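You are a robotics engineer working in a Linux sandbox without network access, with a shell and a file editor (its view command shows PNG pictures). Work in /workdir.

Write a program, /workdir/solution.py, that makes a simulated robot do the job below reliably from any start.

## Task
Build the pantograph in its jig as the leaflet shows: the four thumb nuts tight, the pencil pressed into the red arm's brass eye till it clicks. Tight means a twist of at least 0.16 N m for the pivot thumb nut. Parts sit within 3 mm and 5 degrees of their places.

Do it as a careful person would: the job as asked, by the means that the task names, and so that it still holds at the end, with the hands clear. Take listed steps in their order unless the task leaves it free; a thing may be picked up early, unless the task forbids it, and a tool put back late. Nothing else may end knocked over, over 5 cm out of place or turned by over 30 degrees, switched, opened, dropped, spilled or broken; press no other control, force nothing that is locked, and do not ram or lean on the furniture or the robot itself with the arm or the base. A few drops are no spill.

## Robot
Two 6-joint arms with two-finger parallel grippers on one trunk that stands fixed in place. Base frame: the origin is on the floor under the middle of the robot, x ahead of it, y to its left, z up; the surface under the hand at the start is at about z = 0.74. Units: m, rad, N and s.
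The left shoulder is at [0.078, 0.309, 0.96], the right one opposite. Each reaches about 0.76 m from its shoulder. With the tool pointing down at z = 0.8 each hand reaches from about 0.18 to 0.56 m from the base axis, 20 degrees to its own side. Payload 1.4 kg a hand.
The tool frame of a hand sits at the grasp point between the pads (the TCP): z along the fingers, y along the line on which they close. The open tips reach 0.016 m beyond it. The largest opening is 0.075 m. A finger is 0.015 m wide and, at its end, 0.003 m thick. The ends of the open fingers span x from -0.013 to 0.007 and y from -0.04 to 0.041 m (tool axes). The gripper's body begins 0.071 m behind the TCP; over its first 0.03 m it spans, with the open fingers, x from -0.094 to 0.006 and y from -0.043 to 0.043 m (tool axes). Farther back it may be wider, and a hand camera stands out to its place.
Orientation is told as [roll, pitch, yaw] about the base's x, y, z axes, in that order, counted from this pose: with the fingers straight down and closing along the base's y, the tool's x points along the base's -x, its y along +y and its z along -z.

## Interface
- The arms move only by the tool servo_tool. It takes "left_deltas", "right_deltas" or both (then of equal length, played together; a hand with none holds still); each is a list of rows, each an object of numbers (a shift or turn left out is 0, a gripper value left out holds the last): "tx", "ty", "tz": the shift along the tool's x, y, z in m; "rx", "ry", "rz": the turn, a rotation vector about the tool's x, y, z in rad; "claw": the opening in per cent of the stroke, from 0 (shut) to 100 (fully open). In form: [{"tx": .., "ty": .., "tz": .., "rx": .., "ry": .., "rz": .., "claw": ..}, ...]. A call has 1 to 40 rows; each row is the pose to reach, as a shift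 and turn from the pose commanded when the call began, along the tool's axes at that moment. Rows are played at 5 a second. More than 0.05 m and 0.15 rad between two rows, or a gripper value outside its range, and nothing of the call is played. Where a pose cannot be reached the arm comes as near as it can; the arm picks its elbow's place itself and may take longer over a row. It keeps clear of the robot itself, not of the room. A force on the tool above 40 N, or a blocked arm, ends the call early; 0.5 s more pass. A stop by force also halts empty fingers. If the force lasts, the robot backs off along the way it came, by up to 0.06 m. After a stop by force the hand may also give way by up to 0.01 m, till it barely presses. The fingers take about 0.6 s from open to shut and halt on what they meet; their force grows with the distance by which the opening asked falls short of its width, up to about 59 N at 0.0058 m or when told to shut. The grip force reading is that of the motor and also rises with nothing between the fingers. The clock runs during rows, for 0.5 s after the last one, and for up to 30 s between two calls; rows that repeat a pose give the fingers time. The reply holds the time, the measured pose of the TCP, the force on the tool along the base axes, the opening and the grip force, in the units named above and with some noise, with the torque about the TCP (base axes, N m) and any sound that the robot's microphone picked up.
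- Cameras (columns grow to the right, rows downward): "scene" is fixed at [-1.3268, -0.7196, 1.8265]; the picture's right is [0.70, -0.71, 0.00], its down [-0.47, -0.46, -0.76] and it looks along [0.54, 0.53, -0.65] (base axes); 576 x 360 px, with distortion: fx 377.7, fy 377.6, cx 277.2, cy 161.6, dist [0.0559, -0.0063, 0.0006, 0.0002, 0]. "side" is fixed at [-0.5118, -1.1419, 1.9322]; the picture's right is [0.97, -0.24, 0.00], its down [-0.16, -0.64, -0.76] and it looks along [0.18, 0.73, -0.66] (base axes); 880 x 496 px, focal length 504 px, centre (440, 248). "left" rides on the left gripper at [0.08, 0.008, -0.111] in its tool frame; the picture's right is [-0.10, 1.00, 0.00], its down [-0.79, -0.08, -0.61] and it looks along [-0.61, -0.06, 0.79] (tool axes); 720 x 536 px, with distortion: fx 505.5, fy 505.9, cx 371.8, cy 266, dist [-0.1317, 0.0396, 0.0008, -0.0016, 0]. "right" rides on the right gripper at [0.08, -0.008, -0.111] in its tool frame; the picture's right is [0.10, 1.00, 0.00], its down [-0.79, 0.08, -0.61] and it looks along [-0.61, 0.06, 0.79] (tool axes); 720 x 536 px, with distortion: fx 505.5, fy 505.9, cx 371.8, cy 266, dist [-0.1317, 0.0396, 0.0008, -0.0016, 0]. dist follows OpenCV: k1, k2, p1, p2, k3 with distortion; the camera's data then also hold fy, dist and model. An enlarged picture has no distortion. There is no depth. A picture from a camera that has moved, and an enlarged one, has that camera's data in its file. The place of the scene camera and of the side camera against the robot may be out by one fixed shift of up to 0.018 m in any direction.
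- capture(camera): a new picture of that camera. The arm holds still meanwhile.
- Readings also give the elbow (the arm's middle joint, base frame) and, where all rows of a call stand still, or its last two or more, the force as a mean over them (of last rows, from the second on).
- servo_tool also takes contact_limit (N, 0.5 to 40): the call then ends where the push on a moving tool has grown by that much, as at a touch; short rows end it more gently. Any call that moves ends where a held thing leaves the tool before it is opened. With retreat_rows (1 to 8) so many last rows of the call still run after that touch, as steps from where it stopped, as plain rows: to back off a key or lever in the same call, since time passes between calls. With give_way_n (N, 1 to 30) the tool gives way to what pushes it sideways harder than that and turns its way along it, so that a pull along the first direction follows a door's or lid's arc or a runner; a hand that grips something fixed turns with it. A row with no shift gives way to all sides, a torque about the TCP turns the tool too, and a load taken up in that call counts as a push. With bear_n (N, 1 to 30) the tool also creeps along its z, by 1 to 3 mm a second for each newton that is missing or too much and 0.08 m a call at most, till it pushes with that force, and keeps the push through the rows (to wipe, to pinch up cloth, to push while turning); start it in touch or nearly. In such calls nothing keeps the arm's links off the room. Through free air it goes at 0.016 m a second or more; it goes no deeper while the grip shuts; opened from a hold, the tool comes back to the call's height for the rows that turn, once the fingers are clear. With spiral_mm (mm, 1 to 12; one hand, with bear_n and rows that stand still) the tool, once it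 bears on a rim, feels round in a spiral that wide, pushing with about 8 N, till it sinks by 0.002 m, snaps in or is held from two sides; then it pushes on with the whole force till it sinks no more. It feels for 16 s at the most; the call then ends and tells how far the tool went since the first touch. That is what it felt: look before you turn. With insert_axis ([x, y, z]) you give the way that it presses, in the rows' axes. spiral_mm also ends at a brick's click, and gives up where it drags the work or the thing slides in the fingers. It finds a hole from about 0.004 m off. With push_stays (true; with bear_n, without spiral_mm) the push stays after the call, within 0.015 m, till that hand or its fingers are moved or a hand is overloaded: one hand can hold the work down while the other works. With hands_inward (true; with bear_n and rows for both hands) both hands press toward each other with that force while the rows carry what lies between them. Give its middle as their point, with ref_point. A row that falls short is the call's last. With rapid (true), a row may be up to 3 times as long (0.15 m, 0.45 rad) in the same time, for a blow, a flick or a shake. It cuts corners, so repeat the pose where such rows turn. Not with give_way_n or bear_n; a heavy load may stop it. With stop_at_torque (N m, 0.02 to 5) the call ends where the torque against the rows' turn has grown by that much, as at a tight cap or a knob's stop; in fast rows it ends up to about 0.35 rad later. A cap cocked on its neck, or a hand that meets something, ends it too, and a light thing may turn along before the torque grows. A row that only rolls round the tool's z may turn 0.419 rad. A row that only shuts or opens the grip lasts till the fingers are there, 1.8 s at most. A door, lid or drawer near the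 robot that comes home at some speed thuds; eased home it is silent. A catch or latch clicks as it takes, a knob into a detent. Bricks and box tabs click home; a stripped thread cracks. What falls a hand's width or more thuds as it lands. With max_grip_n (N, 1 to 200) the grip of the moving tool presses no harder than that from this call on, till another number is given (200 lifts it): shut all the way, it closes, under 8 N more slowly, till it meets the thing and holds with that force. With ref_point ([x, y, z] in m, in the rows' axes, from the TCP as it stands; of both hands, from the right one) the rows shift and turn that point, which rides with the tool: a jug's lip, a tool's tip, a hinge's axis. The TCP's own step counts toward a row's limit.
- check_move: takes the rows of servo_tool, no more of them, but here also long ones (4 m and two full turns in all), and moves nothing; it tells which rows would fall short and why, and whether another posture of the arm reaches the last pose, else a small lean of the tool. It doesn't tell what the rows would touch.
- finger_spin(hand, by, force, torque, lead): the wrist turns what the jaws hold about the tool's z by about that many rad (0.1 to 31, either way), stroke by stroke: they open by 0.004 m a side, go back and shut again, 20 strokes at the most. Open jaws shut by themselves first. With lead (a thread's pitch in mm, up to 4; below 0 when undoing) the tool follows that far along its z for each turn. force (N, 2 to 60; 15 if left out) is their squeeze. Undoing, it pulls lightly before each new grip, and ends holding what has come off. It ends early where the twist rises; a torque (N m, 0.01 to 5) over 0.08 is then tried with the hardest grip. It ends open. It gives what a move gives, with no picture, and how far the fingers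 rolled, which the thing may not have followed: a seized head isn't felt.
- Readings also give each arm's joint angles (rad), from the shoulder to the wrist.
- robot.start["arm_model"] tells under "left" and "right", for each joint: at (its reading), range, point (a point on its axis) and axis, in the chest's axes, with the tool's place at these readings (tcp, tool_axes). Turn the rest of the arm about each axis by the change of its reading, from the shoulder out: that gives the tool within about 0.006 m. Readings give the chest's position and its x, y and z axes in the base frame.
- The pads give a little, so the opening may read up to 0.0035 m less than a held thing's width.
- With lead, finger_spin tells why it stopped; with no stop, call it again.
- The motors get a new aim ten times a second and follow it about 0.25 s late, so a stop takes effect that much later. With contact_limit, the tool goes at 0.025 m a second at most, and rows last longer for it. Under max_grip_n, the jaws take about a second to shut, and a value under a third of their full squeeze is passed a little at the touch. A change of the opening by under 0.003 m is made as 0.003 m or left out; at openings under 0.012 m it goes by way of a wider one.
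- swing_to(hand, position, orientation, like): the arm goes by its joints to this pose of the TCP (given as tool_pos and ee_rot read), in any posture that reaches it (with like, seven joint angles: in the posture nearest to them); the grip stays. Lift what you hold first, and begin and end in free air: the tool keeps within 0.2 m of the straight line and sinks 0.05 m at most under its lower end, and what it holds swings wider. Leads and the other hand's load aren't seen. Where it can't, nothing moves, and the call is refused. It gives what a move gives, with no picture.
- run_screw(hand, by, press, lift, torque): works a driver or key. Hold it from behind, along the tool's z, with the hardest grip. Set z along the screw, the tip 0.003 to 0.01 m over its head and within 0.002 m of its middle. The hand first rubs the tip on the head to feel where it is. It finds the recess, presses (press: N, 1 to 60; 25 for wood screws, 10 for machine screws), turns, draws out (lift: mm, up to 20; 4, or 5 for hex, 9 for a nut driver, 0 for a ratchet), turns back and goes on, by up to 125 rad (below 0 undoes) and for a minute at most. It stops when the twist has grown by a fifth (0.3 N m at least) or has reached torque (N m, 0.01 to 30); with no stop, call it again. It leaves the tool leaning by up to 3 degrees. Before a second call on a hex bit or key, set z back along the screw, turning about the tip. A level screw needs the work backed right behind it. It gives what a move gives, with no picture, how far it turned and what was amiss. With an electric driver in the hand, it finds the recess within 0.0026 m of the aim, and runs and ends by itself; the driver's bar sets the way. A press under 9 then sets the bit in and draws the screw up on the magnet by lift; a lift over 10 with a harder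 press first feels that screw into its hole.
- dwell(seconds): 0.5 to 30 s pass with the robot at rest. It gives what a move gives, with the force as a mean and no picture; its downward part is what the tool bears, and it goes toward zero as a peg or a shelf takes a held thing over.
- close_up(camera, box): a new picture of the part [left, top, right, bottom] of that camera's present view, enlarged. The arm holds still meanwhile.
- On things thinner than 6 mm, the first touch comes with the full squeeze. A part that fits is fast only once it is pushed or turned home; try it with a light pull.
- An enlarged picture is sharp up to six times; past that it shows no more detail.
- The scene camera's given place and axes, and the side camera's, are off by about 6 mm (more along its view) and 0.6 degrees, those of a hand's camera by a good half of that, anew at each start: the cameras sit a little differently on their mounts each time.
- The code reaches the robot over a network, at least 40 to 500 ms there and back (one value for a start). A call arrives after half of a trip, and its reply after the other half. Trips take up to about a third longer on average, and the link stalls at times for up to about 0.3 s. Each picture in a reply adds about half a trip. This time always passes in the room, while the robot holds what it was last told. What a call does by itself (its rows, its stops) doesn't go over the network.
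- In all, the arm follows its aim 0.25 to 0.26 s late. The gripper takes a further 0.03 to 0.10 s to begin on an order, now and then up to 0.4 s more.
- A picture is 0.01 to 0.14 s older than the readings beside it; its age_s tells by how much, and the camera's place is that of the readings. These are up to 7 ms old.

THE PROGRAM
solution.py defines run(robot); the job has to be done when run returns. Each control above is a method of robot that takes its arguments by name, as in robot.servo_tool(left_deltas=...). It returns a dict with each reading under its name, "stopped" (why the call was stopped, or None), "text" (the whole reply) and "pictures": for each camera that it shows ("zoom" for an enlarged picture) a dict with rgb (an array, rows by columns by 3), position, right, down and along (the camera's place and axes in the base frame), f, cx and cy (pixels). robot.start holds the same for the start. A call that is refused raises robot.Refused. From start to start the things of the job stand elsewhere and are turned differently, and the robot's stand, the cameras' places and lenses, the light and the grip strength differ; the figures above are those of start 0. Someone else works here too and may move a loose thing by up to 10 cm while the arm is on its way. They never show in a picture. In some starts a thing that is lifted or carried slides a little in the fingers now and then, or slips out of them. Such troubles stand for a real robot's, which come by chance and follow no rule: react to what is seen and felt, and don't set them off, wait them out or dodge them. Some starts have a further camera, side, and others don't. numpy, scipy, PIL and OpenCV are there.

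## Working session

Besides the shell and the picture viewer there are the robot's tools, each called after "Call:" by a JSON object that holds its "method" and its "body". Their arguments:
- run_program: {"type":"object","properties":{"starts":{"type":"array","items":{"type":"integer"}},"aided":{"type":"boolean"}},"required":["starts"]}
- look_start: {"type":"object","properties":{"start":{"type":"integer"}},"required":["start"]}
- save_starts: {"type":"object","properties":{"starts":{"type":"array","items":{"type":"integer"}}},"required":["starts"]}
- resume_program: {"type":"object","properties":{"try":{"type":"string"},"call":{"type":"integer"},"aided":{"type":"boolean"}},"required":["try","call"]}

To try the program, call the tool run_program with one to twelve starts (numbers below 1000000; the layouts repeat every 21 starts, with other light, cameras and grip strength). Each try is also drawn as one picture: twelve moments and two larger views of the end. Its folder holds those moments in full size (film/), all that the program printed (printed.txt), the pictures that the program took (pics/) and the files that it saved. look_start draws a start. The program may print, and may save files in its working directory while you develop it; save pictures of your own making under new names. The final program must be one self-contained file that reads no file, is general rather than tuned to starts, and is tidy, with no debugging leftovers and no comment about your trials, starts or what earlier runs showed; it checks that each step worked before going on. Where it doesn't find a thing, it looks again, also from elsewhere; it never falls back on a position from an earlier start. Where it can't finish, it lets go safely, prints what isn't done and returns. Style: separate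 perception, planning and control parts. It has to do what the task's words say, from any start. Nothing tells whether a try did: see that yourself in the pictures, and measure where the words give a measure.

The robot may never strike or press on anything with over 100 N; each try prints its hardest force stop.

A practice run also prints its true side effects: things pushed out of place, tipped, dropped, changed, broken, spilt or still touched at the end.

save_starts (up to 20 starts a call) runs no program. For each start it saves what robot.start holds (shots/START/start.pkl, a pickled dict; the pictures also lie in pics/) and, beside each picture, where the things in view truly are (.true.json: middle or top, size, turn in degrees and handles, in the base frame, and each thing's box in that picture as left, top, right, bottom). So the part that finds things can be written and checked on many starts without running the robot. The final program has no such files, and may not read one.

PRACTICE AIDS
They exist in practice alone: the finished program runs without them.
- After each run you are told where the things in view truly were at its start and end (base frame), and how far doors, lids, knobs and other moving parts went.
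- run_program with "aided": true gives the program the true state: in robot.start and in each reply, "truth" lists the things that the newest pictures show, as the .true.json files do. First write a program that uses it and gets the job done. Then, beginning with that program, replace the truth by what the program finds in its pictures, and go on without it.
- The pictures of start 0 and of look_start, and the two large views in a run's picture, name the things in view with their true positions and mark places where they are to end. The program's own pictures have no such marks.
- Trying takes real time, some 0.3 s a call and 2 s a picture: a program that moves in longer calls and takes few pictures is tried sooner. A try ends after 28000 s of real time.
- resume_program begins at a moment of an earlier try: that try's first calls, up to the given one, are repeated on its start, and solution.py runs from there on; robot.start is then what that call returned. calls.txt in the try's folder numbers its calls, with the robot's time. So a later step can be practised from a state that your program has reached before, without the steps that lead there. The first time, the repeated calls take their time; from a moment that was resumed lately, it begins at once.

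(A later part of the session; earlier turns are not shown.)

```bash
cd /workdir; cat src/50_scene.py src/60_terrain.py src/62_grasps.py src/64_planner.py
```

```text
# ----------------------------------------------------------------------------
# Perception: the scene as it is known, kept up to date from the hand cameras
# ----------------------------------------------------------------------------

class Thing:
    def __init__(self, kind, T, score=1.0):
        self.kind, self.pose, self.score = kind, T, score
        self.seat = None
        self.rise = 0.0

    @property
    def shape(self):
        return SHAPES[self.kind]

    @property
    def solids(self):
        return self.shape.at(self.pose)

    @property
    def middle(self):
        return self.solids[0].middle

    def matches(self, finding):
        apart = apply(inv(self.pose), apply(finding.pose, self.shape.solids[0].middle)) - self.shape.solids[0].middle
        return finding.kind == self.kind and norm(apart * ((0.1, 1, 1) if self.kind in BARS else 1)) < 0.016


def pixel_doubt(picture, T, covariance, points):
    """How far, in pixels, the visible points of a body may lie from where they are expected."""
    at = picture.project(apply(T, points))
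    J = np.stack([picture.project(apply(T @ from_twist(d * 1e-5), points)) - at for d in np.eye(6)], -1) / 1e-5
    variance = np.einsum("nak,kl,nal->n", J, covariance, J)[picture.shows(at)]
    return float(np.sqrt(np.percentile(variance, 80))) if len(variance) else 0.0


class Scene:
    GRID = np.stack(np.meshgrid(np.arange(-0.348, 0.65, 0.004), np.arange(-0.748, 0.95, 0.004), -JIG_THICKNESS,
                                indexing="ij"), -1)[:, :, 0]

    def __init__(self):
        self.jig = None
        self.things = []
        self.table_colours = {}
        self.seen_table, self.seen_white = np.zeros((2, *self.GRID.shape[:2]), bool)

    def loose(self, *kinds):
        return sorted((thing for thing in self.things if thing.kind in kinds and thing.seat is None),
                      key=lambda thing: -thing.score)

    def seated(self, seat):
        return next((thing for thing in self.things if thing.seat == seat), None)

    def on_board(self, point):
        place = apply(inv(self.jig), point)[:2]
        return bool((BOARD[0, :2] < place).all() and (place < BOARD[2, :2]).all())

    def fixtures(self):
        """The jig, its prop, and the rails under the arms that lie on their rest."""
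        solids = SHAPES["board"].at(self.jig @ pose(BOARD.mean(0))) + SHAPES["prop"].at(self.jig @ PROP)
        for thing in self.loose(*BARS):
            if not self.on_board(thing.middle):
                solids += [SHAPES["rail"].solids[0].at(thing.pose @ pose(X * x)) for x in (-0.045, 0.045)]
        return solids

    def paper(self):
        """The cells of the table that the leaflet covers."""
        covered = self.seen_white & ~self.seen_table & (self.GRID[..., 0] > BOARD[2, 0] + 0.02)
        covered = cv2.morphologyEx(covered.astype(np.uint8), cv2.MORPH_CLOSE, np.ones((15, 15), np.uint8))
        return cv2.morphologyEx(covered * ~self.seen_table, cv2.MORPH_OPEN, np.ones((13, 13), np.uint8)) > 0

    def view(self, arm, data):
        """A picture from where the camera truly is, with the gripper masked."""
        arm.calibration.drift(arm.q)
        picture, tool = Picture(data, arm.calibration.camera(arm.q, arm.slack)), arm.pose
        if arm.held:
            arm.held.pose = tool @ arm.hold
        return picture.without([solid.at(tool) for solid in fingers(arm.opening) + [RAIL]], picture.f[0] / 100)

    def materials(self, arm, picture):
        colour = table_colour(picture) if picture.dist.any() or arm.name not in self.table_colours else None
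        if colour is not None:
            self.table_colours[arm.name] = colour
        return Materials(picture, self.table_colours.get(arm.name, USUAL_TABLE))

    def locate_hand(self, arm, picture):
        """Corrects the arm's calibration, and the picture's pose, by the jig's edges."""
        calibration, found = arm.calibration, None
        edges = jig_edges([thing.seat for thing in self.things])
        if self.jig is None:
            found = detect_jig(picture)
            if found is None:
                return False
            self.jig = pose([*found.pose[:2, 3], TABLE + JIG_THICKNESS], rz(heading(found.pose[:, 0])))
        H = calibration.sensitivity(arm.q, arm.slack, self.jig)
        covariance = calibration.doubt(H) + spread(0.0001, 0.0003)
        reach, guess = 2.5 * pixel_doubt(picture, self.jig, covariance, edges.point), self.jig
        if found or calibration.last_fix is None or reach > picture.f[0] / 12:
            found = found or detect_jig(picture)
            if found is None:
                return False
            reach, guess = 4, found.pose
        hiding = [solid for thing in self.things for solid in thing.solids] + SHAPES["prop"].at(self.jig @ PROP)
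        fit = fit_edges([(picture.without(hiding, picture.f[0] / 120), lambda eye: edges)], guess, covariance,
                        narrowing(max(reach, picture.f[0] / 80)), self.jig)
        if fit.support < 0.6 or fit.count < 25:
            return False
        calibration.learn(H, covariance, to_twist(inv(self.jig) @ fit.pose), fit.information)
        calibration.last_fix = fit
        picture.pose = self.jig @ inv(fit.pose) @ picture.pose
        return True

    def floor_at(self, picture, pixel):
        """The height and the material of what a small thing at a pixel would stand on."""
        point = picture.on_level(pixel, self.jig[2, 3] + 0.012)[0]
        place = apply(inv(self.jig), point)[:2]
        if self.on_board(point):
            return self.jig[2, 3], "wood"
        return TABLE, "table" if (WORK_AREA[0] < place).all() and (place < WORK_AREA[1]).all() else None

    def search(self, arm, picture, kinds):
        """Adds the things of some kinds that a picture shows, and drops those that have gone."""
        materials = self.materials(arm, picture)
        built = [solid for thing in self.things if thing.seat or thing is arm.held for solid in thing.solids]
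        found = find_things(picture, materials, lambda pixel: self.floor_at(picture, pixel), kinds,
                            built + SHAPES["prop"].at(self.jig @ PROP))
        for thing in self.loose(*kinds):
            if thing is not arm.held and not any(map(thing.matches, found)) and self.has_gone(thing, picture, materials):
                self.things.remove(thing)
        for finding in found:
            distance = norm(finding.pose[:3, 3] - picture.eye)
            score = finding.score - 0.3 * distance
            if distance > 0.5:
                continue
            known = next((thing for thing in self.things if thing.matches(finding)), None)
            if known is None:
                self.things.append(Thing(finding.kind, finding.pose, score))
            elif known.seat is None and known is not arm.held and score > known.score - 0.03:
                known.pose, known.score = finding.pose, score
        pixels = picture.project(apply(self.jig, self.GRID))
        shown = picture.shows(pixels)
        self.seen_table |= shown & (picture.sample(materials["table"], pixels) > 0.9)
        self.seen_white |= shown & (picture.sample(materials["white"], pixels) > 0.6)

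    def has_gone(self, thing, picture, materials):
        others = [solid for other in self.things if other is not thing for solid in other.solids]
        if picture.without(blockers=others).sees(apply(thing.pose, thing.shape.skin)).mean() < 0.8:
            return False
        reach = int(0.005 * picture.scale(thing.middle))
        return match_outline(picture, materials, thing.shape, thing.pose, reach).cover < 0.3

    def measure(self, arm, picture, thing, T, rise=0.003, tilt=0.04, reach=0.002):
        """Fits a thing near T, as this camera sees it."""
        others = [solid for other in self.things if other is not thing for solid in other.solids]
        return refine(picture.without(blockers=others), thing.shape, T, reach * picture.scale(T[:3, 3]), rise, tilt)


def tool_picture(arm, data):
    """A picture in the tool's frame."""
    calibration = arm.calibration
    return Picture(data, calibration.mount @ from_twist(calibration.x[Calibration.CAMERA])).without([RAIL])


def locate_fingers(arm, pictures):
    """Corrects the camera's mount by the fingers' edges in pairs of a picture and the opening."""
    views = [(tool_picture(arm, data), lambda eye, edges=finger_edges(opening): edges) for data, opening in pictures]
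    H = np.zeros((6, 36))
    H[:, Calibration.CAMERA] = -adjoint(views[0][0].pose)
    covariance = arm.calibration.doubt(H) + spread(0.0001, 0.0003)
    fit = fit_edges(views, np.eye(4), covariance, (24, 16, 12, 8, 5, 3, 2, 2), noise=0.8)
    if fit.support > 0.6:
        arm.calibration.learn(H, covariance, to_twist(fit.pose), fit.information)
    return fit.support > 0.6


def locate_held(arm, data):
    """Fits the held thing's pose in the tool's frame. It can slide and swing between the pads, and a round one can roll."""
    shape, hold, grasp = arm.held.shape, arm.hold, arm.grasp
    picture = tool_picture(arm, data).without(blockers=fingers(grasp.width + 0.0008))
    pad = apply(hold, grasp.point)
    across = hold[:3, 0] if arm.held.kind in BARS else unit(np.cross(Y, pad - picture.eye))
    scale = picture.scale(hold[:3, 3])

    def fit_from(slide, swing, shift, turn):
        covariance = in_own_axes(hold, (shift, 0.0004, shift), (0.008, turn, 0.008), grasp.point)
        covariance[5, 5] += (0.12 * grasp.round * (len(symmetries_of(arm.held.kind)) == 4)) ** 2
        guess = shifted(turned(hold, Y * swing, pad), across * slide)
        return fit_edges([(picture, shape.edges)], guess, covariance, narrowing(0.004 * scale, 3 * shape.roughness * scale), hold)

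    near = fit_from(0, 0, 0.0015, 0.05)
    swings = (0,) if near.support > 0.7 else (0, -0.2, 0.2, -0.4, 0.4)
    far = max((fit_from(slide, swing, 0.004, 0.2) for slide in np.linspace(-0.01, 0.01, 5) for swing in swings),
              key=lambda fit: fit.support * fit.count ** 0.5)
    return far if far.support * far.count ** 0.5 > 1.06 * near.support * near.count ** 0.5 else near

# ----------------------------------------------------------------------------
# Planning: the room that the hand has over the table
# ----------------------------------------------------------------------------

MARGINS = (0.001, 0.003, 0.006, 0.012, 0.02)


FINGER_SKINS = [skin(solid, spacing) for solid, spacing in zip(FINGER_SOLIDS[1], (0.004, 0.009))]
BODY_SKIN = np.vstack([skin(PALM, 0.013), skin(WRIST, 0.025), skin(CAMERA_BODY, 0.009)])


def hand_points(opening):
    """Points on the fingertips, and on the rest of the hand."""
    tips, roots = (np.vstack([(points + Y * opening / 2) * (1, side, 1) for side in (-1, 1)]) for points in FINGER_SKINS)
    return tips, np.vstack([roots, BODY_SKIN])


class Terrain:
    """The height of all that stands on the table, also widened by each of the margins."""
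    CELL = 0.002
    ORIGIN = np.array([-0.35, -0.75])
    SIZE = (500, 850)

    def __init__(self, scene, without=None):
        self.to_jig = inv(scene.jig)
        self.height = np.full(self.SIZE, TABLE, np.float32)
        self.height[:, int((WORK_AREA[1, 1] - self.ORIGIN[1]) / self.CELL):] = TABLE + CLUTTER_HEIGHT
        paper = cv2.resize(scene.paper().astype(np.uint8), self.SIZE[::-1], interpolation=cv2.INTER_NEAREST)
        self.height = np.maximum(self.height, TABLE + np.minimum(cv2.distanceTransform(paper, cv2.DIST_L2, 3) * 0.006, 0.3))
        for solid in scene.fixtures() + [s for thing in scene.things if thing is not without for s in thing.solids]:
            outline = cv2.convexHull((self.cells(solid.corners)[:, ::-1] * 8).round().astype(np.int32))
            mask = cv2.fillConvexPoly(np.zeros(self.SIZE, np.uint8), outline, 1, shift=3) > 0
            self.height[mask] = np.maximum(self.height[mask], solid.corners[:, 2].max())
        self.widened = np.stack([cv2.dilate(self.height, cv2.getStructuringElement(
            cv2.MORPH_ELLIPSE, (2 * int(margin / self.CELL) + 1,) * 2)).ravel() for margin in MARGINS], 1)

    def cells(self, points):
        return (points @ self.to_jig[:2, :3].T + self.to_jig[:2, 3] - self.ORIGIN) / self.CELL

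    def over(self, points):
        """How high points are over the terrain, for each margin."""
        cells = np.clip(self.cells(points) + 0.5, 0, np.subtract(self.SIZE, 1)).astype(int)
        return points[..., 2:] - self.widened[cells[..., 0] * self.SIZE[1] + cells[..., 1]]

    def rested(self, shape, T):
        """T, raised out of what it lies on."""
        points = apply(T, shape.skin)
        sunk = -self.over(points[points[:, 2] < points[:, 2].min() + 0.002])[:, 0]
        return shifted(T, Z * sunk[sunk < 0.006].max(initial=0))

    def crowding(self, tools, opening):
        """The cost of the hand's nearness to things at many poses; infinite where it would touch."""
        tips, body = hand_points(opening)
        costs = []
        for batch in np.array_split(tools, len(tools) // 200 + 1):
            tip_room, body_room = (self.over(np.einsum("nab,pb->npa", batch[:, :3, :3], points) + batch[:, None, :3, 3]).min(1)
                                   for points in (tips, body))
            costs.append((tip_room[:, :4] < (0.0005, 0.001, 0.0015, 0.002)) @ (1e6, 1.5, 0.6, 0.2)
                         + (body_room[:, 1:] < (0.002, 0.005, 0.008, 0.012)) @ (1e6, 2.0, 0.6, 0.2))
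        costs = np.concatenate(costs)
        return np.where(costs < 1e5, costs, np.inf)

# ----------------------------------------------------------------------------
# Planning: how each part may be held
# ----------------------------------------------------------------------------

Grasp = namedtuple("Grasp", "tool point width round cost")
TIP_OUTLINE = np.array([(7.3, 12.8), (-7, 15), (-31, -16), (7.5, -16)]) / 1000
WHEEL_DEPTH = 0.005
LEANS = np.radians([-42, -32, -20, -10, 0, 10, 20, 28, 35, 41, 46, 50, 54, 58, 62, 65])


def pad_point(lean, depth):
    """The middle of a leaning pad, at a given height over its lowest corner."""
    height = TIP_OUTLINE @ (np.sin(lean), np.cos(lean))
    height = height.max() - height - depth
    ends = [a + (b - a) * p / (p - q) for a, b, p, q in zip(TIP_OUTLINE, np.roll(TIP_OUTLINE, 1, 0), height, np.roll(height, 1))
            if p * q < 0]
    tip = TIP_OUTLINE[:2].mean(0)
    x, z = np.mean([tip + (end - tip) * min(1, 0.02 / norm(end - tip)) for end in ends], 0)
    return np.array([x, 0, z])


def grasps_at(point, width, depth, is_round, yaws=(0,), cost=0.0, lying=0):
    """Grasps at a point of a part, for all leans. lying is 1 or -1 for the two ways along a part on its side."""
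    point = np.array(point, float)
    found = []
    for yaw, lean in itertools.product(yaws, LEANS):
        R = tool_turn(yaw, lean + lying * np.pi / 2)
        found.append(Grasp(pose(point - R @ pad_point(lean, depth), R), point, width, is_round, cost))
    return found


@functools.cache
def grasps_of(kind):
    quarter = np.arange(6) * np.pi / 12
    if kind in POSTS:
        return (grasps_at(Z * 0.045, 0.006, 0.009, True, quarter, 0.3) + grasps_at(Z * 0.026, 0.018, 0.005, False)
                + sum((grasps_at(Z * 0.046, 0.006, 0.006, True, cost=0.5, lying=way)
                       + grasps_at(Z * 0.019, 0.018, 0.005, False, lying=way) for way in (-1, 1)), []))
    if kind == "anchor block":
        return (grasps_at(Z * 0.04, 0.006, 0.007, True, quarter, 0.5) + grasps_at(Z * 0.026, 0.032, 0.005, False)
                + sum((grasps_at(Z * 0.039, 0.006, 0.006, True, cost=0.5, lying=way) for way in (-1, 1)), []))
    if kind == "thumb nut":
        return grasps_at(Z * WHEEL, NUT_WIDTH, WHEEL_DEPTH, True)
    if kind in BARS:
        # The camera should look steeply down on one hole, a little behind the fingers.
        offsets = {-0.028: 0, -0.04: 0.4, 0.02: 4} if kind == "link arm" else {0.03: 0, 0.042: 0.2, -0.098: 2.5, -0.035: 4}
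        return sum((grasps_at((way * x, 0, z), 0.018, depth, False, (np.arccos(way),), cost + shallow)
                    for way in (1, -1) for x, cost in offsets.items()
                    for z, depth, shallow in ((0.003, 0.006, 0), (0.004, 0.003, 1.5))), [])
    return (grasps_at(Z * 0.067, 0.008, 0.008, True)
            + sum((grasps_at(Z * 0.066, 0.008, 0.004, True, cost=0.5, lying=way)
                   + grasps_at(Z * 0.047, 0.016, 0.005, True, lying=way) for way in (-1, 1)), []))


@functools.cache
def symmetries_of(kind):
    """The turns about its own axis that leave a part as it is."""
    count = 1 if kind in BARS else 4 if kind in POSTS + ("anchor block",) else 24
    return np.array([pose(R=rz(2 * np.pi * k / count)) for k in range(count)])


def nearest_alike(kind, T, other):
    """Of the poses in which a part looks as at T, the nearest to another."""
    alike = T @ symmetries_of(kind)
    return alike[np.einsum("nab,ab->n", alike[:, :3, :3], other[:3, :3]).argmax()]

# ----------------------------------------------------------------------------
# Planning: which hand takes a part, how, and by which way
# ----------------------------------------------------------------------------

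Move = namedtuple("Move", "cost arm grasp goal final")
Strokes = namedtuple("Strokes", "cost arm lean first last")
HOVER = 0.045
FINGER_ROOM = 0.012


def posture_cost(arm, tools):
    """How awkward tool poses are for an arm; infinite where they are out of reach."""
    q = arm.calibration.motors(tools)
    room = joint_room(q)
    lean = np.arccos(np.clip(-tools[:, 2, 2], -1, 1))
    cost = 0.8 * lean ** 2 + 0.15 * q[:, 5] ** 2 + 2 * np.clip(1 - room / 0.12, 0, 1) + np.clip(1.2 - q[:, 2], 0, 1) ** 2 * 2
    cost[room <= 0] = np.inf
    rearmost = (tools[:, 0, :3] @ HAND_OUTLINE.T).min(1) + tools[:, 0, 3] - arm.chain.shoulder[0]
    for k in np.flatnonzero((room > 0) & (rearmost < 0.18)):
        gap = arm.chain.body_room(q[k])
        cost[k] += np.interp(gap, (0.012, 0.035), (3, 0)) if gap > 0.012 else np.inf
    return cost


def holding_costs(arm, terrain, kind, poses):
    """The cost of each grasp on a part at each pose, at its best symmetry, and that symmetry."""
    grasps, symmetries = grasps_of(kind), symmetries_of(kind)
    tools = np.array(poses)[:, None, None] @ symmetries @ np.array([grasp.tool for grasp in grasps])[:, None]
    costs = np.full(tools.shape[:3], np.inf)
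    fit = (abs(tools[..., 2, 1]) < 0.2) & (tools[..., 2, 2] < -0.3)
    raised = tools[fit].copy()
    raised[:, 2, 3] += HOVER
    costs[fit] = posture_cost(arm, tools[fit]) + 0.3 * posture_cost(arm, raised)
    widths = np.array([grasp.width for grasp in grasps])[:, None]
    for width in np.unique(widths):
        chosen = np.isfinite(costs) & (widths == width)
        if chosen.any():
            costs[chosen] += terrain.crowding(tools[chosen], width + FINGER_ROOM)
    return costs.min(2), costs.argmin(2)


def relay_poses(scene, terrain, kind):
    """Places on the jig, or on the arms that lie in it, where a part can be put down to be taken anew."""
    shape, poses = SHAPES[kind], []
    if kind in BARS:
        turns, spots = [rz(np.pi + a) for a in np.radians([-40, -20, 0, 12, 24, 36])], (0.07, 0.107, 0.14)
        spots = itertools.product(spots, np.arange(-0.12, 0.121, 0.015))
    else:
        lying = kind in POSTS + ("pencil",)
        turns = [rz(a) @ ry(np.pi / 2) for a in np.arange(12) * np.pi / 6] if lying else [np.eye(3)]
        spots = itertools.product((0.025, 0.107, 0.19), (-0.15, -0.075, 0, 0.075, 0.15))
    for (x, y), R in itertools.product(spots, turns):
        T = scene.jig @ pose(np.array([x, y, 0]) - R @ shape.middle * (1, 1, 0), R)
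        points = apply(T, shape.skin)
        points[:, 2] -= points[:, 2].min()
        rise = -terrain.over(points * (1, 1, 0))
        floor = rise[:, 3].max()
        bearing = points[rise[:, 0] > floor - 0.0015]
        if kind in BARS:
            along = (bearing - apply(T, shape.middle)) @ T[:3, 0]
            steady = len(along) and min(along.max(), -along.min()) > 0.035 and floor < TABLE + SHOULDER + ARM_THICKNESS + 0.002
        else:
            sockets = np.linalg.norm(points[:, None, :2] - apply(scene.jig, list(SEAT.values()))[:, :2], axis=2)
            steady = len(bearing) == len(points) and sockets.min() > 0.025 and floor < scene.jig[2, 3] + 0.002
        if steady:
            poses.append(shifted(T, Z * (floor - apply(T, shape.corners)[:, 2].min())))
    return poses


def plan_move(scene, arms, thing, goal, goal_cost=None, shunned=()):
    """The first move of the cheapest way to bring a thing to its goal, with up to two relays, or None."""
    terrain = Terrain(scene, thing)
    grasps, symmetries = grasps_of(thing.kind), symmetries_of(thing.kind)
    base = np.array([2 + grasp.cost for grasp in grasps])
    for relays in (False, True):
        poses = [terrain.rested(thing.shape, thing.pose), goal] + (relay_poses(scene, terrain, thing.kind) if relays else [])
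        costs, turns = map(np.array, zip(*(holding_costs(arm, terrain, thing.kind, poses) for arm in arms)))
        if goal_cost:
            costs[:, 1] += [goal_cost(arm) for arm in arms]
        for arm, grasp in shunned:
            costs[arms.index(arm), 0] += [3 * (angle_between(g.tool[:3, 2], grasp.tool[:3, 2]) < 0.3) for g in grasps]
        left = np.where(np.arange(len(poses)) == 1, 0, np.inf)
        for _ in range(2):
            onward = (costs + left[:, None]).min(1)
            left = np.minimum(left, (costs + onward[:, None] + base + 1).min((0, 2)))
            left[0] = np.inf
        total = costs[:, :1] + costs + left[:, None] + base
        a, p, g = np.unravel_index(total.argmin(), total.shape)
        if total[a, p, g] < (np.inf if relays else 8):
            first, second = symmetries[turns[a, 0, g]], symmetries[turns[a, p, g]]
            grasp = grasps[g]._replace(tool=first @ grasps[g].tool, point=apply(first, grasps[g].point))
            return Move(total[a, p, g], arms[a], grasp, poses[p] @ second @ inv(first), p == 1)
    return None


def wheel_tool(middle, lean, yaw):
    """The tool's pose with the pads beside a nut's wheel."""
    R = tool_turn(yaw, lean)
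    return pose(middle - R @ pad_point(lean, WHEEL_DEPTH), R)


def plan_strokes(scene, arms, nut, middle):
    """The arm, the lean and the yaws between which a nut on its stud is best turned, or None."""
    terrain, yaws, options = Terrain(scene, nut), np.arange(2.6, -2.6, -0.05), []
    for arm, lean in itertools.product(arms, LEANS[LEANS > -0.2]):
        tools = np.array([wheel_tool(middle, lean, yaw) for yaw in yaws])
        costs = posture_cost(arm, tools)
        reached = np.isfinite(costs)
        if reached.any():
            costs[reached] += terrain.crowding(tools[reached], NUT_WIDTH + FINGER_ROOM)
        for count in (4, 6, 8, 10, 13, 16, 20, 25, 30, 36):
            windows = np.lib.stride_tricks.sliding_window_view(costs, count + 1)
            totals = 0.5 * (windows.max(1) + windows.mean(1)) + 60 / count
            best = totals.argmin()
            options.append(Strokes(totals[best], arm, lean, yaws[best], yaws[best + count]))
    best = min(options, key=lambda option: option.cost)
    return best if np.isfinite(best.cost) else None


def transit(arm, terrain, goal, opening):
    """A route to the goal's joint angles on which the hand and its load pass over everything."""
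    points = np.vstack(hand_points(opening) + ((apply(arm.hold, arm.held.shape.skin),) if arm.held else ()))
    speed = arm.chain.jacobian((arm.q + goal) / 2) @ (goal - arm.q)
    count = int(max(norm(speed[:3]) / 0.03, norm(speed[3:]) / 0.1, abs(goal - arm.q).max() / 0.12)) + 1
    route = np.linspace(arm.q, goal, count + 1)
    tools = np.array([arm.calibration.tool(q, 0) for q in route])
    room = np.array([terrain.over(apply(T, points))[:, -1].min() for T in tools])
    if count > 1:
        lift = np.clip(0.025 - room, 0, 0.3)
        lift = np.max(lift[:, None] - 0.015 * abs(np.arange(count + 1) - np.arange(count + 1)[:, None]), 0)
        route = [q if rise <= 0 else np.clip(arm.calibration.motors(shifted(T, Z * rise)), *JOINT_RANGE.T)
                 for q, T, rise in zip(route, tools, lift)]
    return list(route) + [goal]


def view_pose(arm, terrain, point, distance, yaws=None):
    """Joint angles from which the hand's camera looks well down on a point, or None."""
    azimuth = heading(point - arm.chain.shoulder)
    sight = arm.calibration.mount[:3, 3] + distance * unit(arm.calibration.mount[:3, :3] @ (0, -0.2, 1))
    yaws = azimuth + np.linspace(-1.2, 1.2, 9) if yaws is None else yaws
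    turns = [tool_turn(yaw, lean) for yaw in yaws for lean in np.linspace(-0.3, 1, 14)]
    tools = np.array([pose(point - R @ sight, R) for R in turns])
    costs = posture_cost(arm, tools) + 1.5 * (tools[:, 2, :3] @ unit(sight - arm.calibration.mount[:3, 3]) + 1)
    costs += terrain.crowding(tools, STROKE) if terrain else np.where(tools[:, 2, 3] > TABLE + 0.16, 0, np.inf)
    return arm.calibration.motors(tools[costs.argmin()]) if np.isfinite(costs.min()) else None
```

```bash
cd /workdir; cat src/70_arm.py src/80_worker.py
```

```text
# ----------------------------------------------------------------------------
# Control: one arm. Its joints are springs with friction, so each is aimed past its goal.
# ----------------------------------------------------------------------------

STIFFNESS = np.array([80, 75, 80, 10, 10, 10.0])
LAG = np.array([6.5, 8, 9, 12, 12.5, 12]) / 1000
LAG_BY_LOAD = np.array([0, 1.7, 1.2, 4, 4, 0]) / 1000
SAG_BY_LOAD = np.array([0, -0.3, -0.5, 2, 0, 0]) / 1000
SCATTER = np.array([1.8, 3.5, 5, 3, 2.2, 2.2]) / 1000
SHOULDER_JOINT = np.eye(6)[1]
HOME = np.array([-0.6, 0.0, 1.55, 1.35, np.pi / 2, 0])
SUBSETS = np.array(list(itertools.product((False, True), repeat=6)))


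class Trouble(Exception):
    """A step did not go as planned."""


def fewest_joints(J, miss):
    """A step of the joints against a miss. Each joint that moves adds its scatter, so few are used."""
    options = []
    for subset in SUBSETS[1:]:
        step, used = np.zeros(6), J[:, subset]
        step[subset] = np.linalg.solve(used.T @ used + np.eye(subset.sum()) / 0.05 ** 2, used.T @ miss)
        options.append((norm(miss - J @ step) ** 2 + norm(used * SCATTER[subset]) ** 2 + 0.01 * subset.sum(), step))
    return min(options, key=lambda option: option[0])[1]


class Arm:
    def __init__(self, robot, name):
        start = robot.start
        self.robot, self.name = robot, name
        first, second = start["arm_model"][name]["point"][:2]
        self.chain = Chain(-1 if name == "left" else 1, np.add(start["chest position"], [*first[:2], second[2]]))
        self.q, self.slack, self.clicked = np.delete(start[name + "_joint angles"], 2), np.zeros(6), False
        self.read(start)
        self.aim = self.q.copy()
        mount = inv(self.chain.tool(self.q)) @ reported_pose(start["pictures"][name])
        self.calibration = Calibration(self.chain, mount)
        self.held = self.hold = self.grasp = self.last_picture = None
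        self.home, self.parked, self.in_step = HOME, False, True

    @property
    def pose(self):
        return self.calibration.tool(self.q, self.slack)

    @property
    def load(self):
        """The pose of the held thing."""
        return self.pose @ self.hold

    def spans(self, width):
        """Whether the shut fingers have something of this width between them."""
        return abs(self.opening + 0.001 - width) < 0.003

    def read(self, reply, route=()):
        """Takes in a reply's readings. route is the way that the joints were meant to come."""
        q = np.delete(reply[self.name + "_joint angles"], 2)
        T = self.chain.tool(q)
        R = Rotation.from_euler("xyz", reply[self.name + "_ee_rot"]).as_matrix() @ DOWN
        miss = np.r_[reply[self.name + "_tool_pos"] - T[:3, 3], rotvec(R @ T[:3, :3].T)]
        weight = np.r_[5, 5, 5, 1, 1, 1]
        J = self.chain.jacobian(q) * weight[:, None]
        self.arrive(q + np.linalg.solve(J.T @ J + np.eye(6), J.T @ (miss * weight)), route)
        self.opening, self.squeeze = reply[self.name + "_opening"], reply[self.name + "_finger_force"]
        self.twist = reply[self.name + "_ft_torque"][2]
        self.clicked |= "click" in reply.get("text", "").lower()

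    def arrive(self, q, route=()):
        slack = np.clip(self.slack - (q - self.q) / PLAY, -1, 1)
        for point in route:
            slack = np.where(abs(q - point) > 0.012, np.sign(point - q), slack)
        self.q, self.slack = q, slack

    def picture(self, box=None):
        if box is None:
            data = self.robot.capture(camera=self.name)["pictures"][self.name]
        else:
            data = self.robot.close_up(camera=self.name, box=[int(side) for side in box])["pictures"]["zoom"]
        self.arrive(self.chain.joints(reported_pose(data) @ inv(self.calibration.mount)))
        self.last_picture = data
        return data

    def play(self, aims, opening=None, route=(), **options):
        """Plays joint aims as rows, with further rows where a step is too long."""
        steps, last = [], self.aim
        for aim in np.clip(aims, HARD_RANGE[:, 0], HARD_RANGE[:, 1]):
            speeds = [self.chain.jacobian(q) @ (aim - last) for q in (last, (last + aim) / 2, aim)]
            count = int(max(max(norm(v[:3]) / 0.046, norm(v[3:]) / 0.14) for v in speeds)) + 1
            steps += list(np.linspace(last, aim, count + 1)[1:])
            last = aim
        while steps:
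            batch, steps, origin = steps[:40], steps[40:], inv(self.chain.tool(self.aim))
            rows = [dict(zip(("tx", "ty", "tz", "rx", "ry", "rz"), map(float, to_twist(origin @ self.chain.tool(aim)))))
                    for aim in batch]
            if opening is not None:
                rows = [dict(row, claw=float(np.clip(100 * opening / STROKE, 0, 100))) for row in rows]
            reply = self.robot.servo_tool(**{self.name + "_deltas": rows}, **options)
            self.aim = batch[-1]
            self.read(reply, route)
            self.in_step &= "out of reach" not in reply["text"]
            if reply["stopped"]:
                self.recover()
                raise Trouble(f"the {self.name} arm was stopped: {reply['stopped']}")

    def recover(self):
        """After a stop the commanded pose is unknown: lets go of anything fixed, rises, and sets it anew."""
        if self.held:
            self.held.pose = self.load
        else:
            wider = float(100 * min(self.opening + FINGER_ROOM, STROKE) / STROKE)
            self.robot.servo_tool(**{self.name + "_deltas": [{"claw": wider}]})
        up = self.chain.tool(self.q)[2, :3]
        rows = [dict(zip(("tx", "ty", "tz"), map(float, up * rise))) for rise in np.linspace(0.01, 0.07, 7)]
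        self.read(self.robot.servo_tool(**{self.name + "_deltas": rows}))
        self.aim = self.q
        self.synchronise()

    def synchronise(self):
        """Rows count from the commanded pose, which stops and shortfalls change: this sets it outright."""
        aim = np.clip(self.q + self.lead(self.q, 0), JOINT_RANGE[:, 0], JOINT_RANGE[:, 1])
        T = self.chain.tool(aim)
        orientation = Rotation.from_matrix(T[:3, :3] @ DOWN).as_euler("xyz")
        try:
            self.read(self.robot.swing_to(hand=self.name, position=T[:3, 3].tolist(), orientation=orientation.tolist(),
                                          like=np.insert(aim, 2, 0).tolist()))
        except self.robot.Refused:
            self.in_step = False
        else:
            self.aim, self.in_step = aim, True

    def lead(self, q, direction):
        """How far past its goal each joint has to be aimed; direction runs from -1 to 1."""
        load = self.chain.weight(q)
        return SAG_BY_LOAD * load + direction * (LAG + LAG_BY_LOAD * abs(load))

    def run(self, route, opening=None, rest=1, forces=None, point=(0, 0, 0), fingers_first=False, **options):
        """Takes the joints along a route. forces, one for each step, are to act at a point of the tool."""
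        trail, aims = self.q, []
        for k, q in enumerate(route):
            trail = q - np.clip(q - trail, -0.004, 0.004)
            direction = (q - trail) / 0.004
            aims.append(q + self.lead(q, direction) + self.calibration.x[Calibration.SLACK] * direction)
            if forces is not None:
                aims[-1] = aims[-1] + self.chain.jacobian(q, point)[:3].T @ forces[k] / STIFFNESS
        self.play([self.aim] * fingers_first + aims + aims[-1:] * rest, opening, route[:-1], **options)

    def lowering(self, drop, point):
        """A route on which the shoulder alone lowers a point of the tool."""
        turn = -drop / self.chain.jacobian(self.q, point)[2, 1]
        return [self.q + SHOULDER_JOINT * turn * k for k in ((0.3, 0.65, 1, 1) if drop else (0,))]

    def work(self, stages, point, drop=0.0, rest=1):
        """Lowers the held thing by drop, then takes it through stages.

        A stage is the thing's pose (None to stay), the force at its point by then, and a number of rows.
        """
        point = apply(self.hold, point)
        route = self.lowering(drop, point)
        forces = [0 * Z] * len(route)
        start = self.calibration.tool(route[-1], self.slack) @ self.hold
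        for T, force, count in stages:
            shares = np.linspace(0, 1, count + 1)[1:]
            route += [route[-1] if T is None else self.calibration.motors(between(start, T, k) @ inv(self.hold))
                      for k in shares]
            forces += [forces[-1] + (force - forces[-1]) * k for k in shares]
            start = start if T is None else T
        self.run(route, rest=rest, forces=forces, point=point)

    def line(self, T, step=0.02):
        """The joints' route for a straight move of the tool."""
        start, miss = self.pose, self.miss(T)
        count = int(max(norm(miss[:3]), 0.3 * norm(miss[3:])) / step) + 1
        return [self.calibration.motors(between(start, T, k)) for k in np.linspace(0, 1, count + 1)[1:]]

    def move(self, T, step=0.02, **options):
        self.run(self.line(T, step), **options)

    def miss(self, T, point=(0, 0, 0)):
        """The shift of a point of the tool and the turn that are left to reach T, in the base's axes."""
        now = self.pose
        return np.r_[apply(T, point) - apply(now, point), rotvec(T[:3, :3] @ now[:3, :3].T)]

    def settle(self, T, within, point=(0, 0, 0), landing=False, tries=8):
        """Nudges the joints till the tool is within the given shifts and turns of T.

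        When landing, it is enough that the shoulder alone can bring it there.
        """
        for attempt in range(tries + 1):
            miss, J = self.miss(T, point), self.chain.jacobian(self.q, point)
            if landing:
                arc = J[:, 1] / J[2, 1]
                miss, J = miss - arc * miss[2], J - np.outer(arc, J[2])
            miss, J = miss / within, J / within[:, None]
            if norm(miss) < 1 + 0.1 * attempt or attempt == tries:
                return norm(miss)
            step = fewest_joints(J, miss)
            direction = np.sign(step) * (abs(step) > 0.0005)
            step += self.calibration.x[Calibration.SLACK] * (self.slack + direction) * abs(direction)
            aim = self.q + step + self.lead(self.q, direction)
            self.play([aim + direction * np.clip((self.aim + 0.7 * step - aim) * direction, 0, 0.015)])

    def poise(self, T, point, within, height=0.005):
        """Brings the held thing, or else the tool, over T so that the shoulder alone can lower it there. Tells how far."""
        tool, point = (T @ inv(self.hold), apply(self.hold, point)) if self.held else (T, point)
        q = self.calibration.motors(tool)
        self.move(self.calibration.tool(q + SHOULDER_JOINT * height / self.chain.jacobian(q, point)[2, 1], 0), 0.008)
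        self.settle(tool, within, point, landing=True)
        return -self.miss(tool, point)[2]

    def grip(self, opening, force=200):
        self.play([self.aim], opening, max_grip_n=force)

# ----------------------------------------------------------------------------
# Control: looking around, going about, and taking things
# ----------------------------------------------------------------------------

STOCK = {"pivot post": 3, "tracer post": 1, "anchor block": 1, "anchor arm": 1, "link arm": 2, "pencil arm": 1,
         "thumb nut": 4, "pencil in stand": 1, "post holder": 1}
LOOKOUTS = {"right": ((0.02, -0.34), (0.27, -0.36), (0.29, -0.1), (-0.03, -0.1)),
            "left": ((0.29, 0.03), (0.1, 0.34), (-0.03, 0.05))}
SMALL_KINDS = tuple(kind for kind in STOCK if kind not in BARS)
GRASP_WITHIN = np.array([0.0015, 0.0015, 0.0015, 0.03, 0.03, 0.03])


def zoom_box(picture, points, least=130):
    """A part of a whole picture that shows the points."""
    at = picture.project(points)
    at = at[picture.shows(at, -40)] if picture.shows(at, -40).any() else at
    size = np.array([picture.width, picture.height])
    half = np.array([1, 0.75]) * np.clip(((at.max(0) - at.min(0)) * (0.5, 0.67)).max() + 30, least / 2, size[1] * 0.66)
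    centre = np.clip((at.max(0) + at.min(0)) / 2, half, size - half)
    return np.r_[centre - half, centre + half]


class Worker:
    def __init__(self, robot):
        self.arms = [Arm(robot, "right"), Arm(robot, "left")]
        self.scene = Scene()

    def look(self, arm):
        picture = self.scene.view(arm, arm.picture())
        self.scene.locate_hand(arm, picture)
        return picture

    def look_closely(self, arm, picture, points):
        return self.scene.view(arm, arm.picture(zoom_box(picture, points)))

    def travel(self, arm, goal, opening=None):
        """Takes a hand to the goal's joint angles, with the other one out of the way."""
        for other in self.arms:
            if other is not arm and not other.parked:
                self.park(other)
        self.fly(arm, goal, opening)

    def fly(self, arm, goal, opening=None):
        if arm.parked or not arm.in_step:
            arm.synchronise()
        arm.parked = False
        route = [goal] if self.scene.jig is None or arm.calibration.last_fix is None else transit(
            arm, Terrain(self.scene, arm.held), goal, max(arm.opening, opening or 0))
        arm.run(route, opening)

    def park(self, arm):
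        self.fly(arm, arm.home)
        arm.parked = True

    def go_and_look(self, arm, point, distance=0.33, yaws=None, opening=STROKE):
        terrain = Terrain(self.scene, arm.held) if arm.calibration.last_fix else None
        for farther in (0, 0.06, 0.12, 0.2):
            goal = view_pose(arm, terrain, point, distance + farther, yaws)
            if goal is not None:
                self.travel(arm, goal, None if arm.held else opening)
                return self.look(arm)
        return None

    def calibrate(self, arm):
        """Finds the jig with an arm's camera, and the fingers in front of it."""
        side = -arm.chain.side
        spots = [(0.48, y * side, TABLE) for y in (0.08, 0.25, -0.06)] + [(0.36, 0.1 * side, TABLE), (0.6, 0.1 * side, TABLE)]
        if self.scene.jig is not None:
            spots.insert(0, apply(self.scene.jig, (RISE, 0.05 * side, 0)))
        for spot in spots:
            self.go_and_look(arm, np.array(spot), 0.38)
            if arm.calibration.last_fix:
                break
        else:
            raise Trouble(f"the {arm.name} camera does not find the jig")
        for turn in (0.5, -0.4, 0):
            pictures = []
            for opening, swing in ((STROKE, turn), (0, -turn)):
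                spot = apply(self.scene.jig, (0.05, 0.09 * side, 0))
                self.go_and_look(arm, spot, 0.27, [heading(spot - arm.chain.shoulder) + swing], opening)
                pictures.append((arm.last_picture, arm.opening))
            if locate_fingers(arm, pictures):
                return
        raise Trouble(f"the {arm.name} camera does not find the fingers")

    def survey(self, arms, kinds, enough):
        """Looks over the table, from other sides and with the fingers otherwise, till enough is found."""
        for round_, (turn, opening) in enumerate(((0, STROKE), (0.5, 0), (-0.5, STROKE))):
            for arm, (x, y) in ((arm, spot) for arm in arms for spot in LOOKOUTS[arm.name]):
                if round_ and enough():
                    return
                point = apply(self.scene.jig, (x, y, -JIG_THICKNESS))
                yaws = heading(point - arm.chain.shoulder) + turn + np.linspace(-0.3, 0.3, 3)
                picture = self.go_and_look(arm, point, yaws=yaws, opening=opening)
                if picture is not None:
                    self.scene.search(arm, picture, kinds)

    def prepare(self):
        for arm in self.arms:
            raised = shifted(arm.pose, Z * (1.04 - arm.pose[2, 3]))
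            arm.run([np.clip(arm.calibration.motors(raised), *JOINT_RANGE.T), arm.home])
            arm.parked = True
        for arm in self.arms[::-1]:
            self.calibrate(arm)
        self.survey(self.arms, STOCK, lambda: all(len(self.scene.loose(kind)) >= count for kind, count in STOCK.items()))

    def inspect(self, arm, thing, tool=None):
        """Searches a thing's neighbourhood from close by, from the side on which it is to be taken."""
        yaws = None if tool is None else heading(tool[:3, 1]) - np.pi / 2 + np.linspace(-0.3, 0.3, 5)
        distance = 0.3 if thing.kind in BARS else 0.21
        picture = self.go_and_look(arm, thing.middle, distance, yaws) or self.go_and_look(arm, thing.middle, distance)
        if picture is not None:
            self.scene.search(arm, picture, BARS if thing.kind in BARS else SMALL_KINDS)

    def examine(self, arm, thing):
        """Measures a loose thing between the open fingers."""
        picture = self.look(arm)
        if thing.kind in BARS:
            fit = self.scene.measure(arm, picture, thing, thing.pose, 0.002, 0.01, 0.005)
        else:
            reach = int(0.006 * picture.scale(thing.middle))
            match = match_outline(picture, self.scene.materials(arm, picture), thing.shape, thing.pose, reach)
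            close = self.look_closely(arm, picture, apply(match.pose, thing.shape.corners))
            fit = self.scene.measure(arm, close, thing, match.pose, 0.002, 0.04)
        if fit.support < 0.5:
            raise Trouble(f"the {thing.kind} is not where it was")
        thing.pose = fit.pose

    def pick(self, thing, move):
        arm, grasp = move.arm, move.grasp
        opening, pad = grasp.width + FINGER_ROOM, apply(inv(grasp.tool), grasp.point)
        self.travel(arm, arm.calibration.motors(shifted(thing.pose @ grasp.tool, Z * HOVER)), opening)
        arm.move(shifted(thing.pose @ grasp.tool, Z * 0.022), 0.012)
        self.examine(arm, thing)
        target = thing.pose @ grasp.tool
        arm.settle(shifted(target, Z * 0.02), GRASP_WITHIN * (1.5, 1.5, 4, 1.5, 1.5, 1.5), pad)
        arm.run(arm.lowering(arm.poise(target, pad, GRASP_WITHIN, 0.006), pad))
        arm.grip(0)
        if not arm.spans(grasp.width):
            raise Trouble(f"the fingers closed to {arm.opening:.4f} m on the {thing.kind}")
        slip = to_twist(inv(arm.pose @ pose(pad)) @ target @ pose(pad)) * (1, 0, 1, 0, 1, 0)
        arm.held, arm.grasp, arm.hold = thing, grasp, pose(pad) @ from_twist(slip) @ pose(-pad) @ inv(grasp.tool)
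        if thing.kind == "pencil in stand":
            self.scene.things.append(Thing("pencil stand", thing.pose))
            thing.kind = "pencil"
            arm.move(shifted(target, Z * 0.06), 0.005)
        else:
            arm.move(shifted(target, Z * HOVER), 0.012)

    def check_hold(self, arm):
        """Measures the hand against the jig, and the held thing against the hand."""
        picture = self.look(arm)
        data = arm.last_picture
        if arm.held.kind not in BARS:
            data = arm.picture(zoom_box(picture, apply(arm.held.pose, arm.held.shape.corners)))
        fit = locate_held(arm, data)
        if fit.support > 0.5:
            arm.hold = fit.pose
        return fit

    def carry(self, arm, goal, height):
        self.travel(arm, arm.calibration.motors(shifted(goal, Z * height) @ inv(arm.hold)))
        return self.check_hold(arm)

    def let_go(self, arm):
        arm.held.pose, arm.held = arm.load, None
        arm.grip(arm.grasp.width + FINGER_ROOM)
        arm.move(shifted(arm.pose, Z * HOVER), 0.012)

    def lay_down(self, arm, goal):
        arm.work([(shifted(goal, Z * 0.008), 0 * Z, 4), (shifted(goal, -Z * 0.002), 0 * Z, 4)], arm.held.shape.middle)
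```

```bash
cd /workdir; cat src/85_skills.py; cat dev/build.py; cat dev/dbg.py; ls dev runs
```

```text
# ----------------------------------------------------------------------------
# Control: fitting the parts
# ----------------------------------------------------------------------------

ASIDE = np.array([(0, 0, 0), (0, 0, 0), (1, 0, 0), (-1, 0, 0), (0, 1, 0), (0, -1, 0), (1, 1, 0), (-1, -1, 0)]) * 0.0015
CORNERS = ((1, 1), (-1, -1), (1, -1), (-1, 1))
THREAD_LENGTH = 0.006
THREAD_PITCH = 0.001
TURNING_GRIP = 40
TIGHT = 0.2


class Fitter(Worker):
    def plug(self, arm, seat):
        """Dips one corner of a square peg into its socket, pushes it into the socket's corner, and rights it."""
        block = arm.held.shape.pieces[0]
        outward = apply(inv(seat), arm.chain.shoulder)[:2] < 0
        for corner in CORNERS + CORNERS[:2]:
            signs = np.where(outward, 1, -1) * corner
            low = block.centre + block.half * (*signs, -1)
            toward = unit(seat[:3, :3] @ (*signs, 0))
            depth = self.scene.jig[2, 3] - apply(seat, low)[2]
            tilted = turned(seat, np.cross(Z, toward) * 0.08, apply(seat, low))
            over = shifted(tilted, Z * (depth - 0.0015) - toward * 0.001)
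            arm.move(shifted(over, Z * 0.016) @ inv(arm.hold))
            self.check_hold(arm)
            drop = arm.poise(over, low, np.array([0.5, 0.5, 1, 30, 30, 10]) / 1000)
            arm.work([(None, -Z * 1.5, 2), (None, toward * 4 - Z * 1.5, 2), (None, toward * 4 - Z * 2, 2),
                      (shifted(seat, Z * (depth - 0.006)), toward * 2 - Z * 3, 7), (seat, -Z * 5, 3)], low, drop + 0.001)
            if arm.load[2, 3] < seat[2, 3] + 0.0015:
                return
            arm.move(shifted(arm.pose, Z * 0.022), 0.004)
        raise Trouble(f"the {arm.held.kind} does not go into its socket")

    def thread(self, arm, goal, studs):
        """Lowers the holes of an arm, or of a nut, over their studs."""
        is_nut = arm.held.kind == "thumb nut"
        tips = apply(self.scene.jig, [SEAT[stud] + Z * (SEATED + STUD_TOP) for stud in studs[-2:]])
        over = shifted(goal, Z * (tips[0, 2] - goal[2, 3]))
        holes = apply(inv(over), tips)
        within = np.array([0.5, 0.5, 1, 15, 15, 50 if is_nut else 6]) / 1000
        for aside in ASIDE:
            arm.move(shifted(over, Z * 0.012) @ inv(arm.hold))
            self.check_hold(arm)
            drop = arm.poise(shifted(over, aside), holes.mean(0), within)
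            arm.work([(None, -Z * 3, 3)] * is_nut, holes.mean(0), drop + 0.003)
            if not is_nut:
                arm.move(shifted(over, aside - Z * 0.011) @ inv(arm.hold), 0.003)
            if (apply(arm.load, holes) - tips)[:, 2].max() < (-0.004 if is_nut else -0.006):
                break
            arm.move(shifted(arm.pose, Z * 0.022), 0.004)
        else:
            raise Trouble(f"the {arm.held.kind} does not go over its studs")
        if not is_nut:
            arm.move(shifted(goal, Z * 0.001) @ inv(arm.hold), 0.003)

    def tighten(self, nut, place):
        """Turns a nut down its thread, stroke by stroke, till it twists the hand back stroke after stroke."""
        middle = apply(place, Z * WHEEL)
        plan = plan_strokes(self.scene, self.arms, nut, middle)
        if plan is None:
            raise Trouble("no hand can turn the nut")
        arm, pad, opening = plan.arm, pad_point(plan.lean, WHEEL_DEPTH), NUT_WIDTH + FINGER_ROOM
        yaws = np.linspace(plan.first, plan.last, int((plan.first - plan.last) / 0.13) + 2)

        def route(rise):
            return [arm.calibration.motors(wheel_tool(middle + Z * rise, plan.lean, yaw)) for yaw in yaws]

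        self.travel(arm, route(HOVER)[-1], opening)
        for part in np.array_split(route(0.025)[::-1], 2):
            arm.run(part)
            self.look(arm)
        twists, height, way_in = [], nut.rise, []
        for _ in np.arange(0, 9.5, (plan.first - plan.last) / (2 * np.pi)):
            rise = max(height - len(twists) * (plan.first - plan.last) / (2 * np.pi) * THREAD_PITCH, 0.0015)
            arm.run(way_in + [route(rise + k)[0] for k in (0.005, 0.002, 0)], opening, fingers_first=True)
            start = wheel_tool(middle + Z * rise, plan.lean, plan.first)
            if arm.settle(start, GRASP_WITHIN * (1.5, 1.5, 1.5, 2, 2, 4), pad, tries=4) > 2.5:
                break
            arm.run(route(rise)[1:], 0, forces=[-2 * Z] * len(yaws), point=pad, fingers_first=True, max_grip_n=TURNING_GRIP)
            if not arm.spans(NUT_WIDTH):
                break
            twists.append(arm.twist)
            if is_tight(twists):
                break
            nut.rise, way_in = rise, route(rise + 0.006)[:0:-1]
        arm.grip(opening)
        arm.move(shifted(arm.pose, Z * HOVER), 0.012)
        if not is_tight(twists):
            raise Trouble("the nut does not come tight")
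        return arm

    def press_in(self, arm, goal):
        """Finds the red arm's eye, puts the pencil's tip through it, and presses till it clicks."""
        bar = self.scene.seated("red arm")
        for aside in ASIDE:
            eye = apply(bar.pose, (PITCH, 0, ARM_THICKNESS))
            arm.move(pose(eye + Z * 0.012, goal[:3, :3]) @ inv(arm.hold))
            self.check_hold(arm)
            fit = self.scene.measure(arm, self.scene.view(arm, arm.last_picture), bar, bar.pose, 0.0005, 0.005, 0.003)
            eye = apply(fit.pose if fit.support > 0.5 else bar.pose, (PITCH, 0, ARM_THICKNESS))
            home = pose((*eye[:2], goal[2, 3]), goal[:3, :3])
            drop = arm.poise(pose(eye + aside, goal[:3, :3]), 0 * Z, np.array([0.7, 0.7, 1, 20, 20, 80]) / 1000)
            arm.work([(None, -Z, 2)], 0 * Z, drop + 0.004)
            if arm.load[2, 3] < eye[2] - 0.004:
                break
            arm.move(shifted(arm.pose, Z * 0.02), 0.004)
        else:
            raise Trouble("the pencil does not go into the eye")
        arm.clicked = False
        arm.move(home @ inv(arm.hold), 0.004)
        for force in range(8, 34, 4):
            if not arm.clicked:
                arm.work([(home, -Z * (force - 4), 1), (home, -Z * force, 3)], 0 * Z)
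        arm.work([(None, -Z * 2, 1)], 0 * Z)
        return arm.clicked


def is_tight(twists):
    """Whether the last two strokes both ended against a twist well beyond the arm's own friction."""
    return len(twists) > 4 and min(twists[-2:]) > min(np.percentile(twists, 30), 0.25) + TIGHT
import glob
parts=[open(f).read().strip('\n') for f in sorted(glob.glob('/workdir/src/*.py'))]
open('/workdir/dev/panto.py','w').write('\n\n\n'.join(parts)+'\n')
import pickle, json, glob, time, sys, os
np.set_printoptions(precision=1,suppress=True,linewidth=170)
def draw(pic,items,name=None,k=1,mask=True,crop=None):
    im=pic.rgb[...,::-1].copy()
    if mask:
        c,_=cv2.findContours(pic.hidden,cv2.RETR_LIST,cv2.CHAIN_APPROX_NONE); cv2.drawContours(im,c,-1,(255,0,255),1)
    im=cv2.resize(im,None,fx=k,fy=k,interpolation=cv2.INTER_CUBIC)
    for pts,col in items:
        for u,v in (pic.project(pts)+.5)*k-.5:
            if abs(u)<9000 and abs(v)<9000: cv2.circle(im,(int(u*16),int(v*16)),16,col,-1,cv2.LINE_AA,4)
    if crop is not None:
        u,v=(pic.project(crop[0])*k).astype(int); w=crop[1]; im=np.pad(im,((w,w),(w,w),(0,0))); u=np.clip(u,0,im.shape[1]-2*w); v=np.clip(v,0,im.shape[0]-2*w); im=im[v:v+2*w,u:u+2*w]
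    im=im[::-1,::-1].copy()
    if name: cv2.imwrite(name,im)
    return im
def shown(pic,shape,T): return apply(T,shape.edges(apply(inv(T),pic.eye)).point)
def montage(ims,n,name):
    h=max(i.shape[0] for i in ims); w=max(i.shape[1] for i in ims)
    ims=[np.pad(i,((0,h-i.shape[0]),(0,w-i.shape[1]),(0,0))) for i in ims]
    while len(ims)%n: ims.append(ims[0]*0)
    cv2.imwrite(name,np.vstack([np.hstack(ims[i:i+n]) for i in range(0,len(ims),n)]))
def truth(s):
    seen=[]
    for f in glob.glob(f'/workdir/shots/{s}/pics/*.true.json'):
        for x in json.load(open(f))['things']:
            if not any(x['centre']==y['centre'] and x['name']==y['name'] for y in seen): seen.append(x)
    return seen
dev:
an1.py
an2.py
an3.py
b1.py
b2.py
base0.py
body.pkl
build.py
cal1.pkl
cal1.py
cal2.py
cal3.py
cal4.py
cal5.py
d1.py
d2.py
d3.py
dbg.py
dims.py
f1.py
f2.py
f3.py
f4.py
geo.py
h.py
j1.py
j2.py
j3.py
jig1.pkl
jigfit0.py
jigfit1.py
k0.py
k1.py
kin0.py
lay.py
lib.py
n1.py
n2.py
p1.py
panto.py
rp.py
rp2.py
s1.py
stiff.py
survey.pkl
t1.py
t2.py
t3.py
t4.py
t5.py
t6.py
t7.py
t8.py
v1.py
x_nuts.py

runs:
003_start13
004_start2
005_start2
006_start2
007_start2
008_start0
008_start1
008_start10
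008_start3
008_start4
008_start5
008_start6
008_start7
008_start8
008_start9
009_start2
009_start3
009_start7
010_start2
010_start8
011_start1
011_start3
012_start1
013_start1
014_start1
015_start1
016_start1
017_start1
018_start1
019_start1
019_start7
020_start1
021_start1
022_start1
023_start1
024_start1
025_start1
026_start1
027_start1
028_start1
029_start1
030_start1
031_start1
032_start1
033_start1
034_start1
035_start1
035_start2
035_start3
036_start1
```

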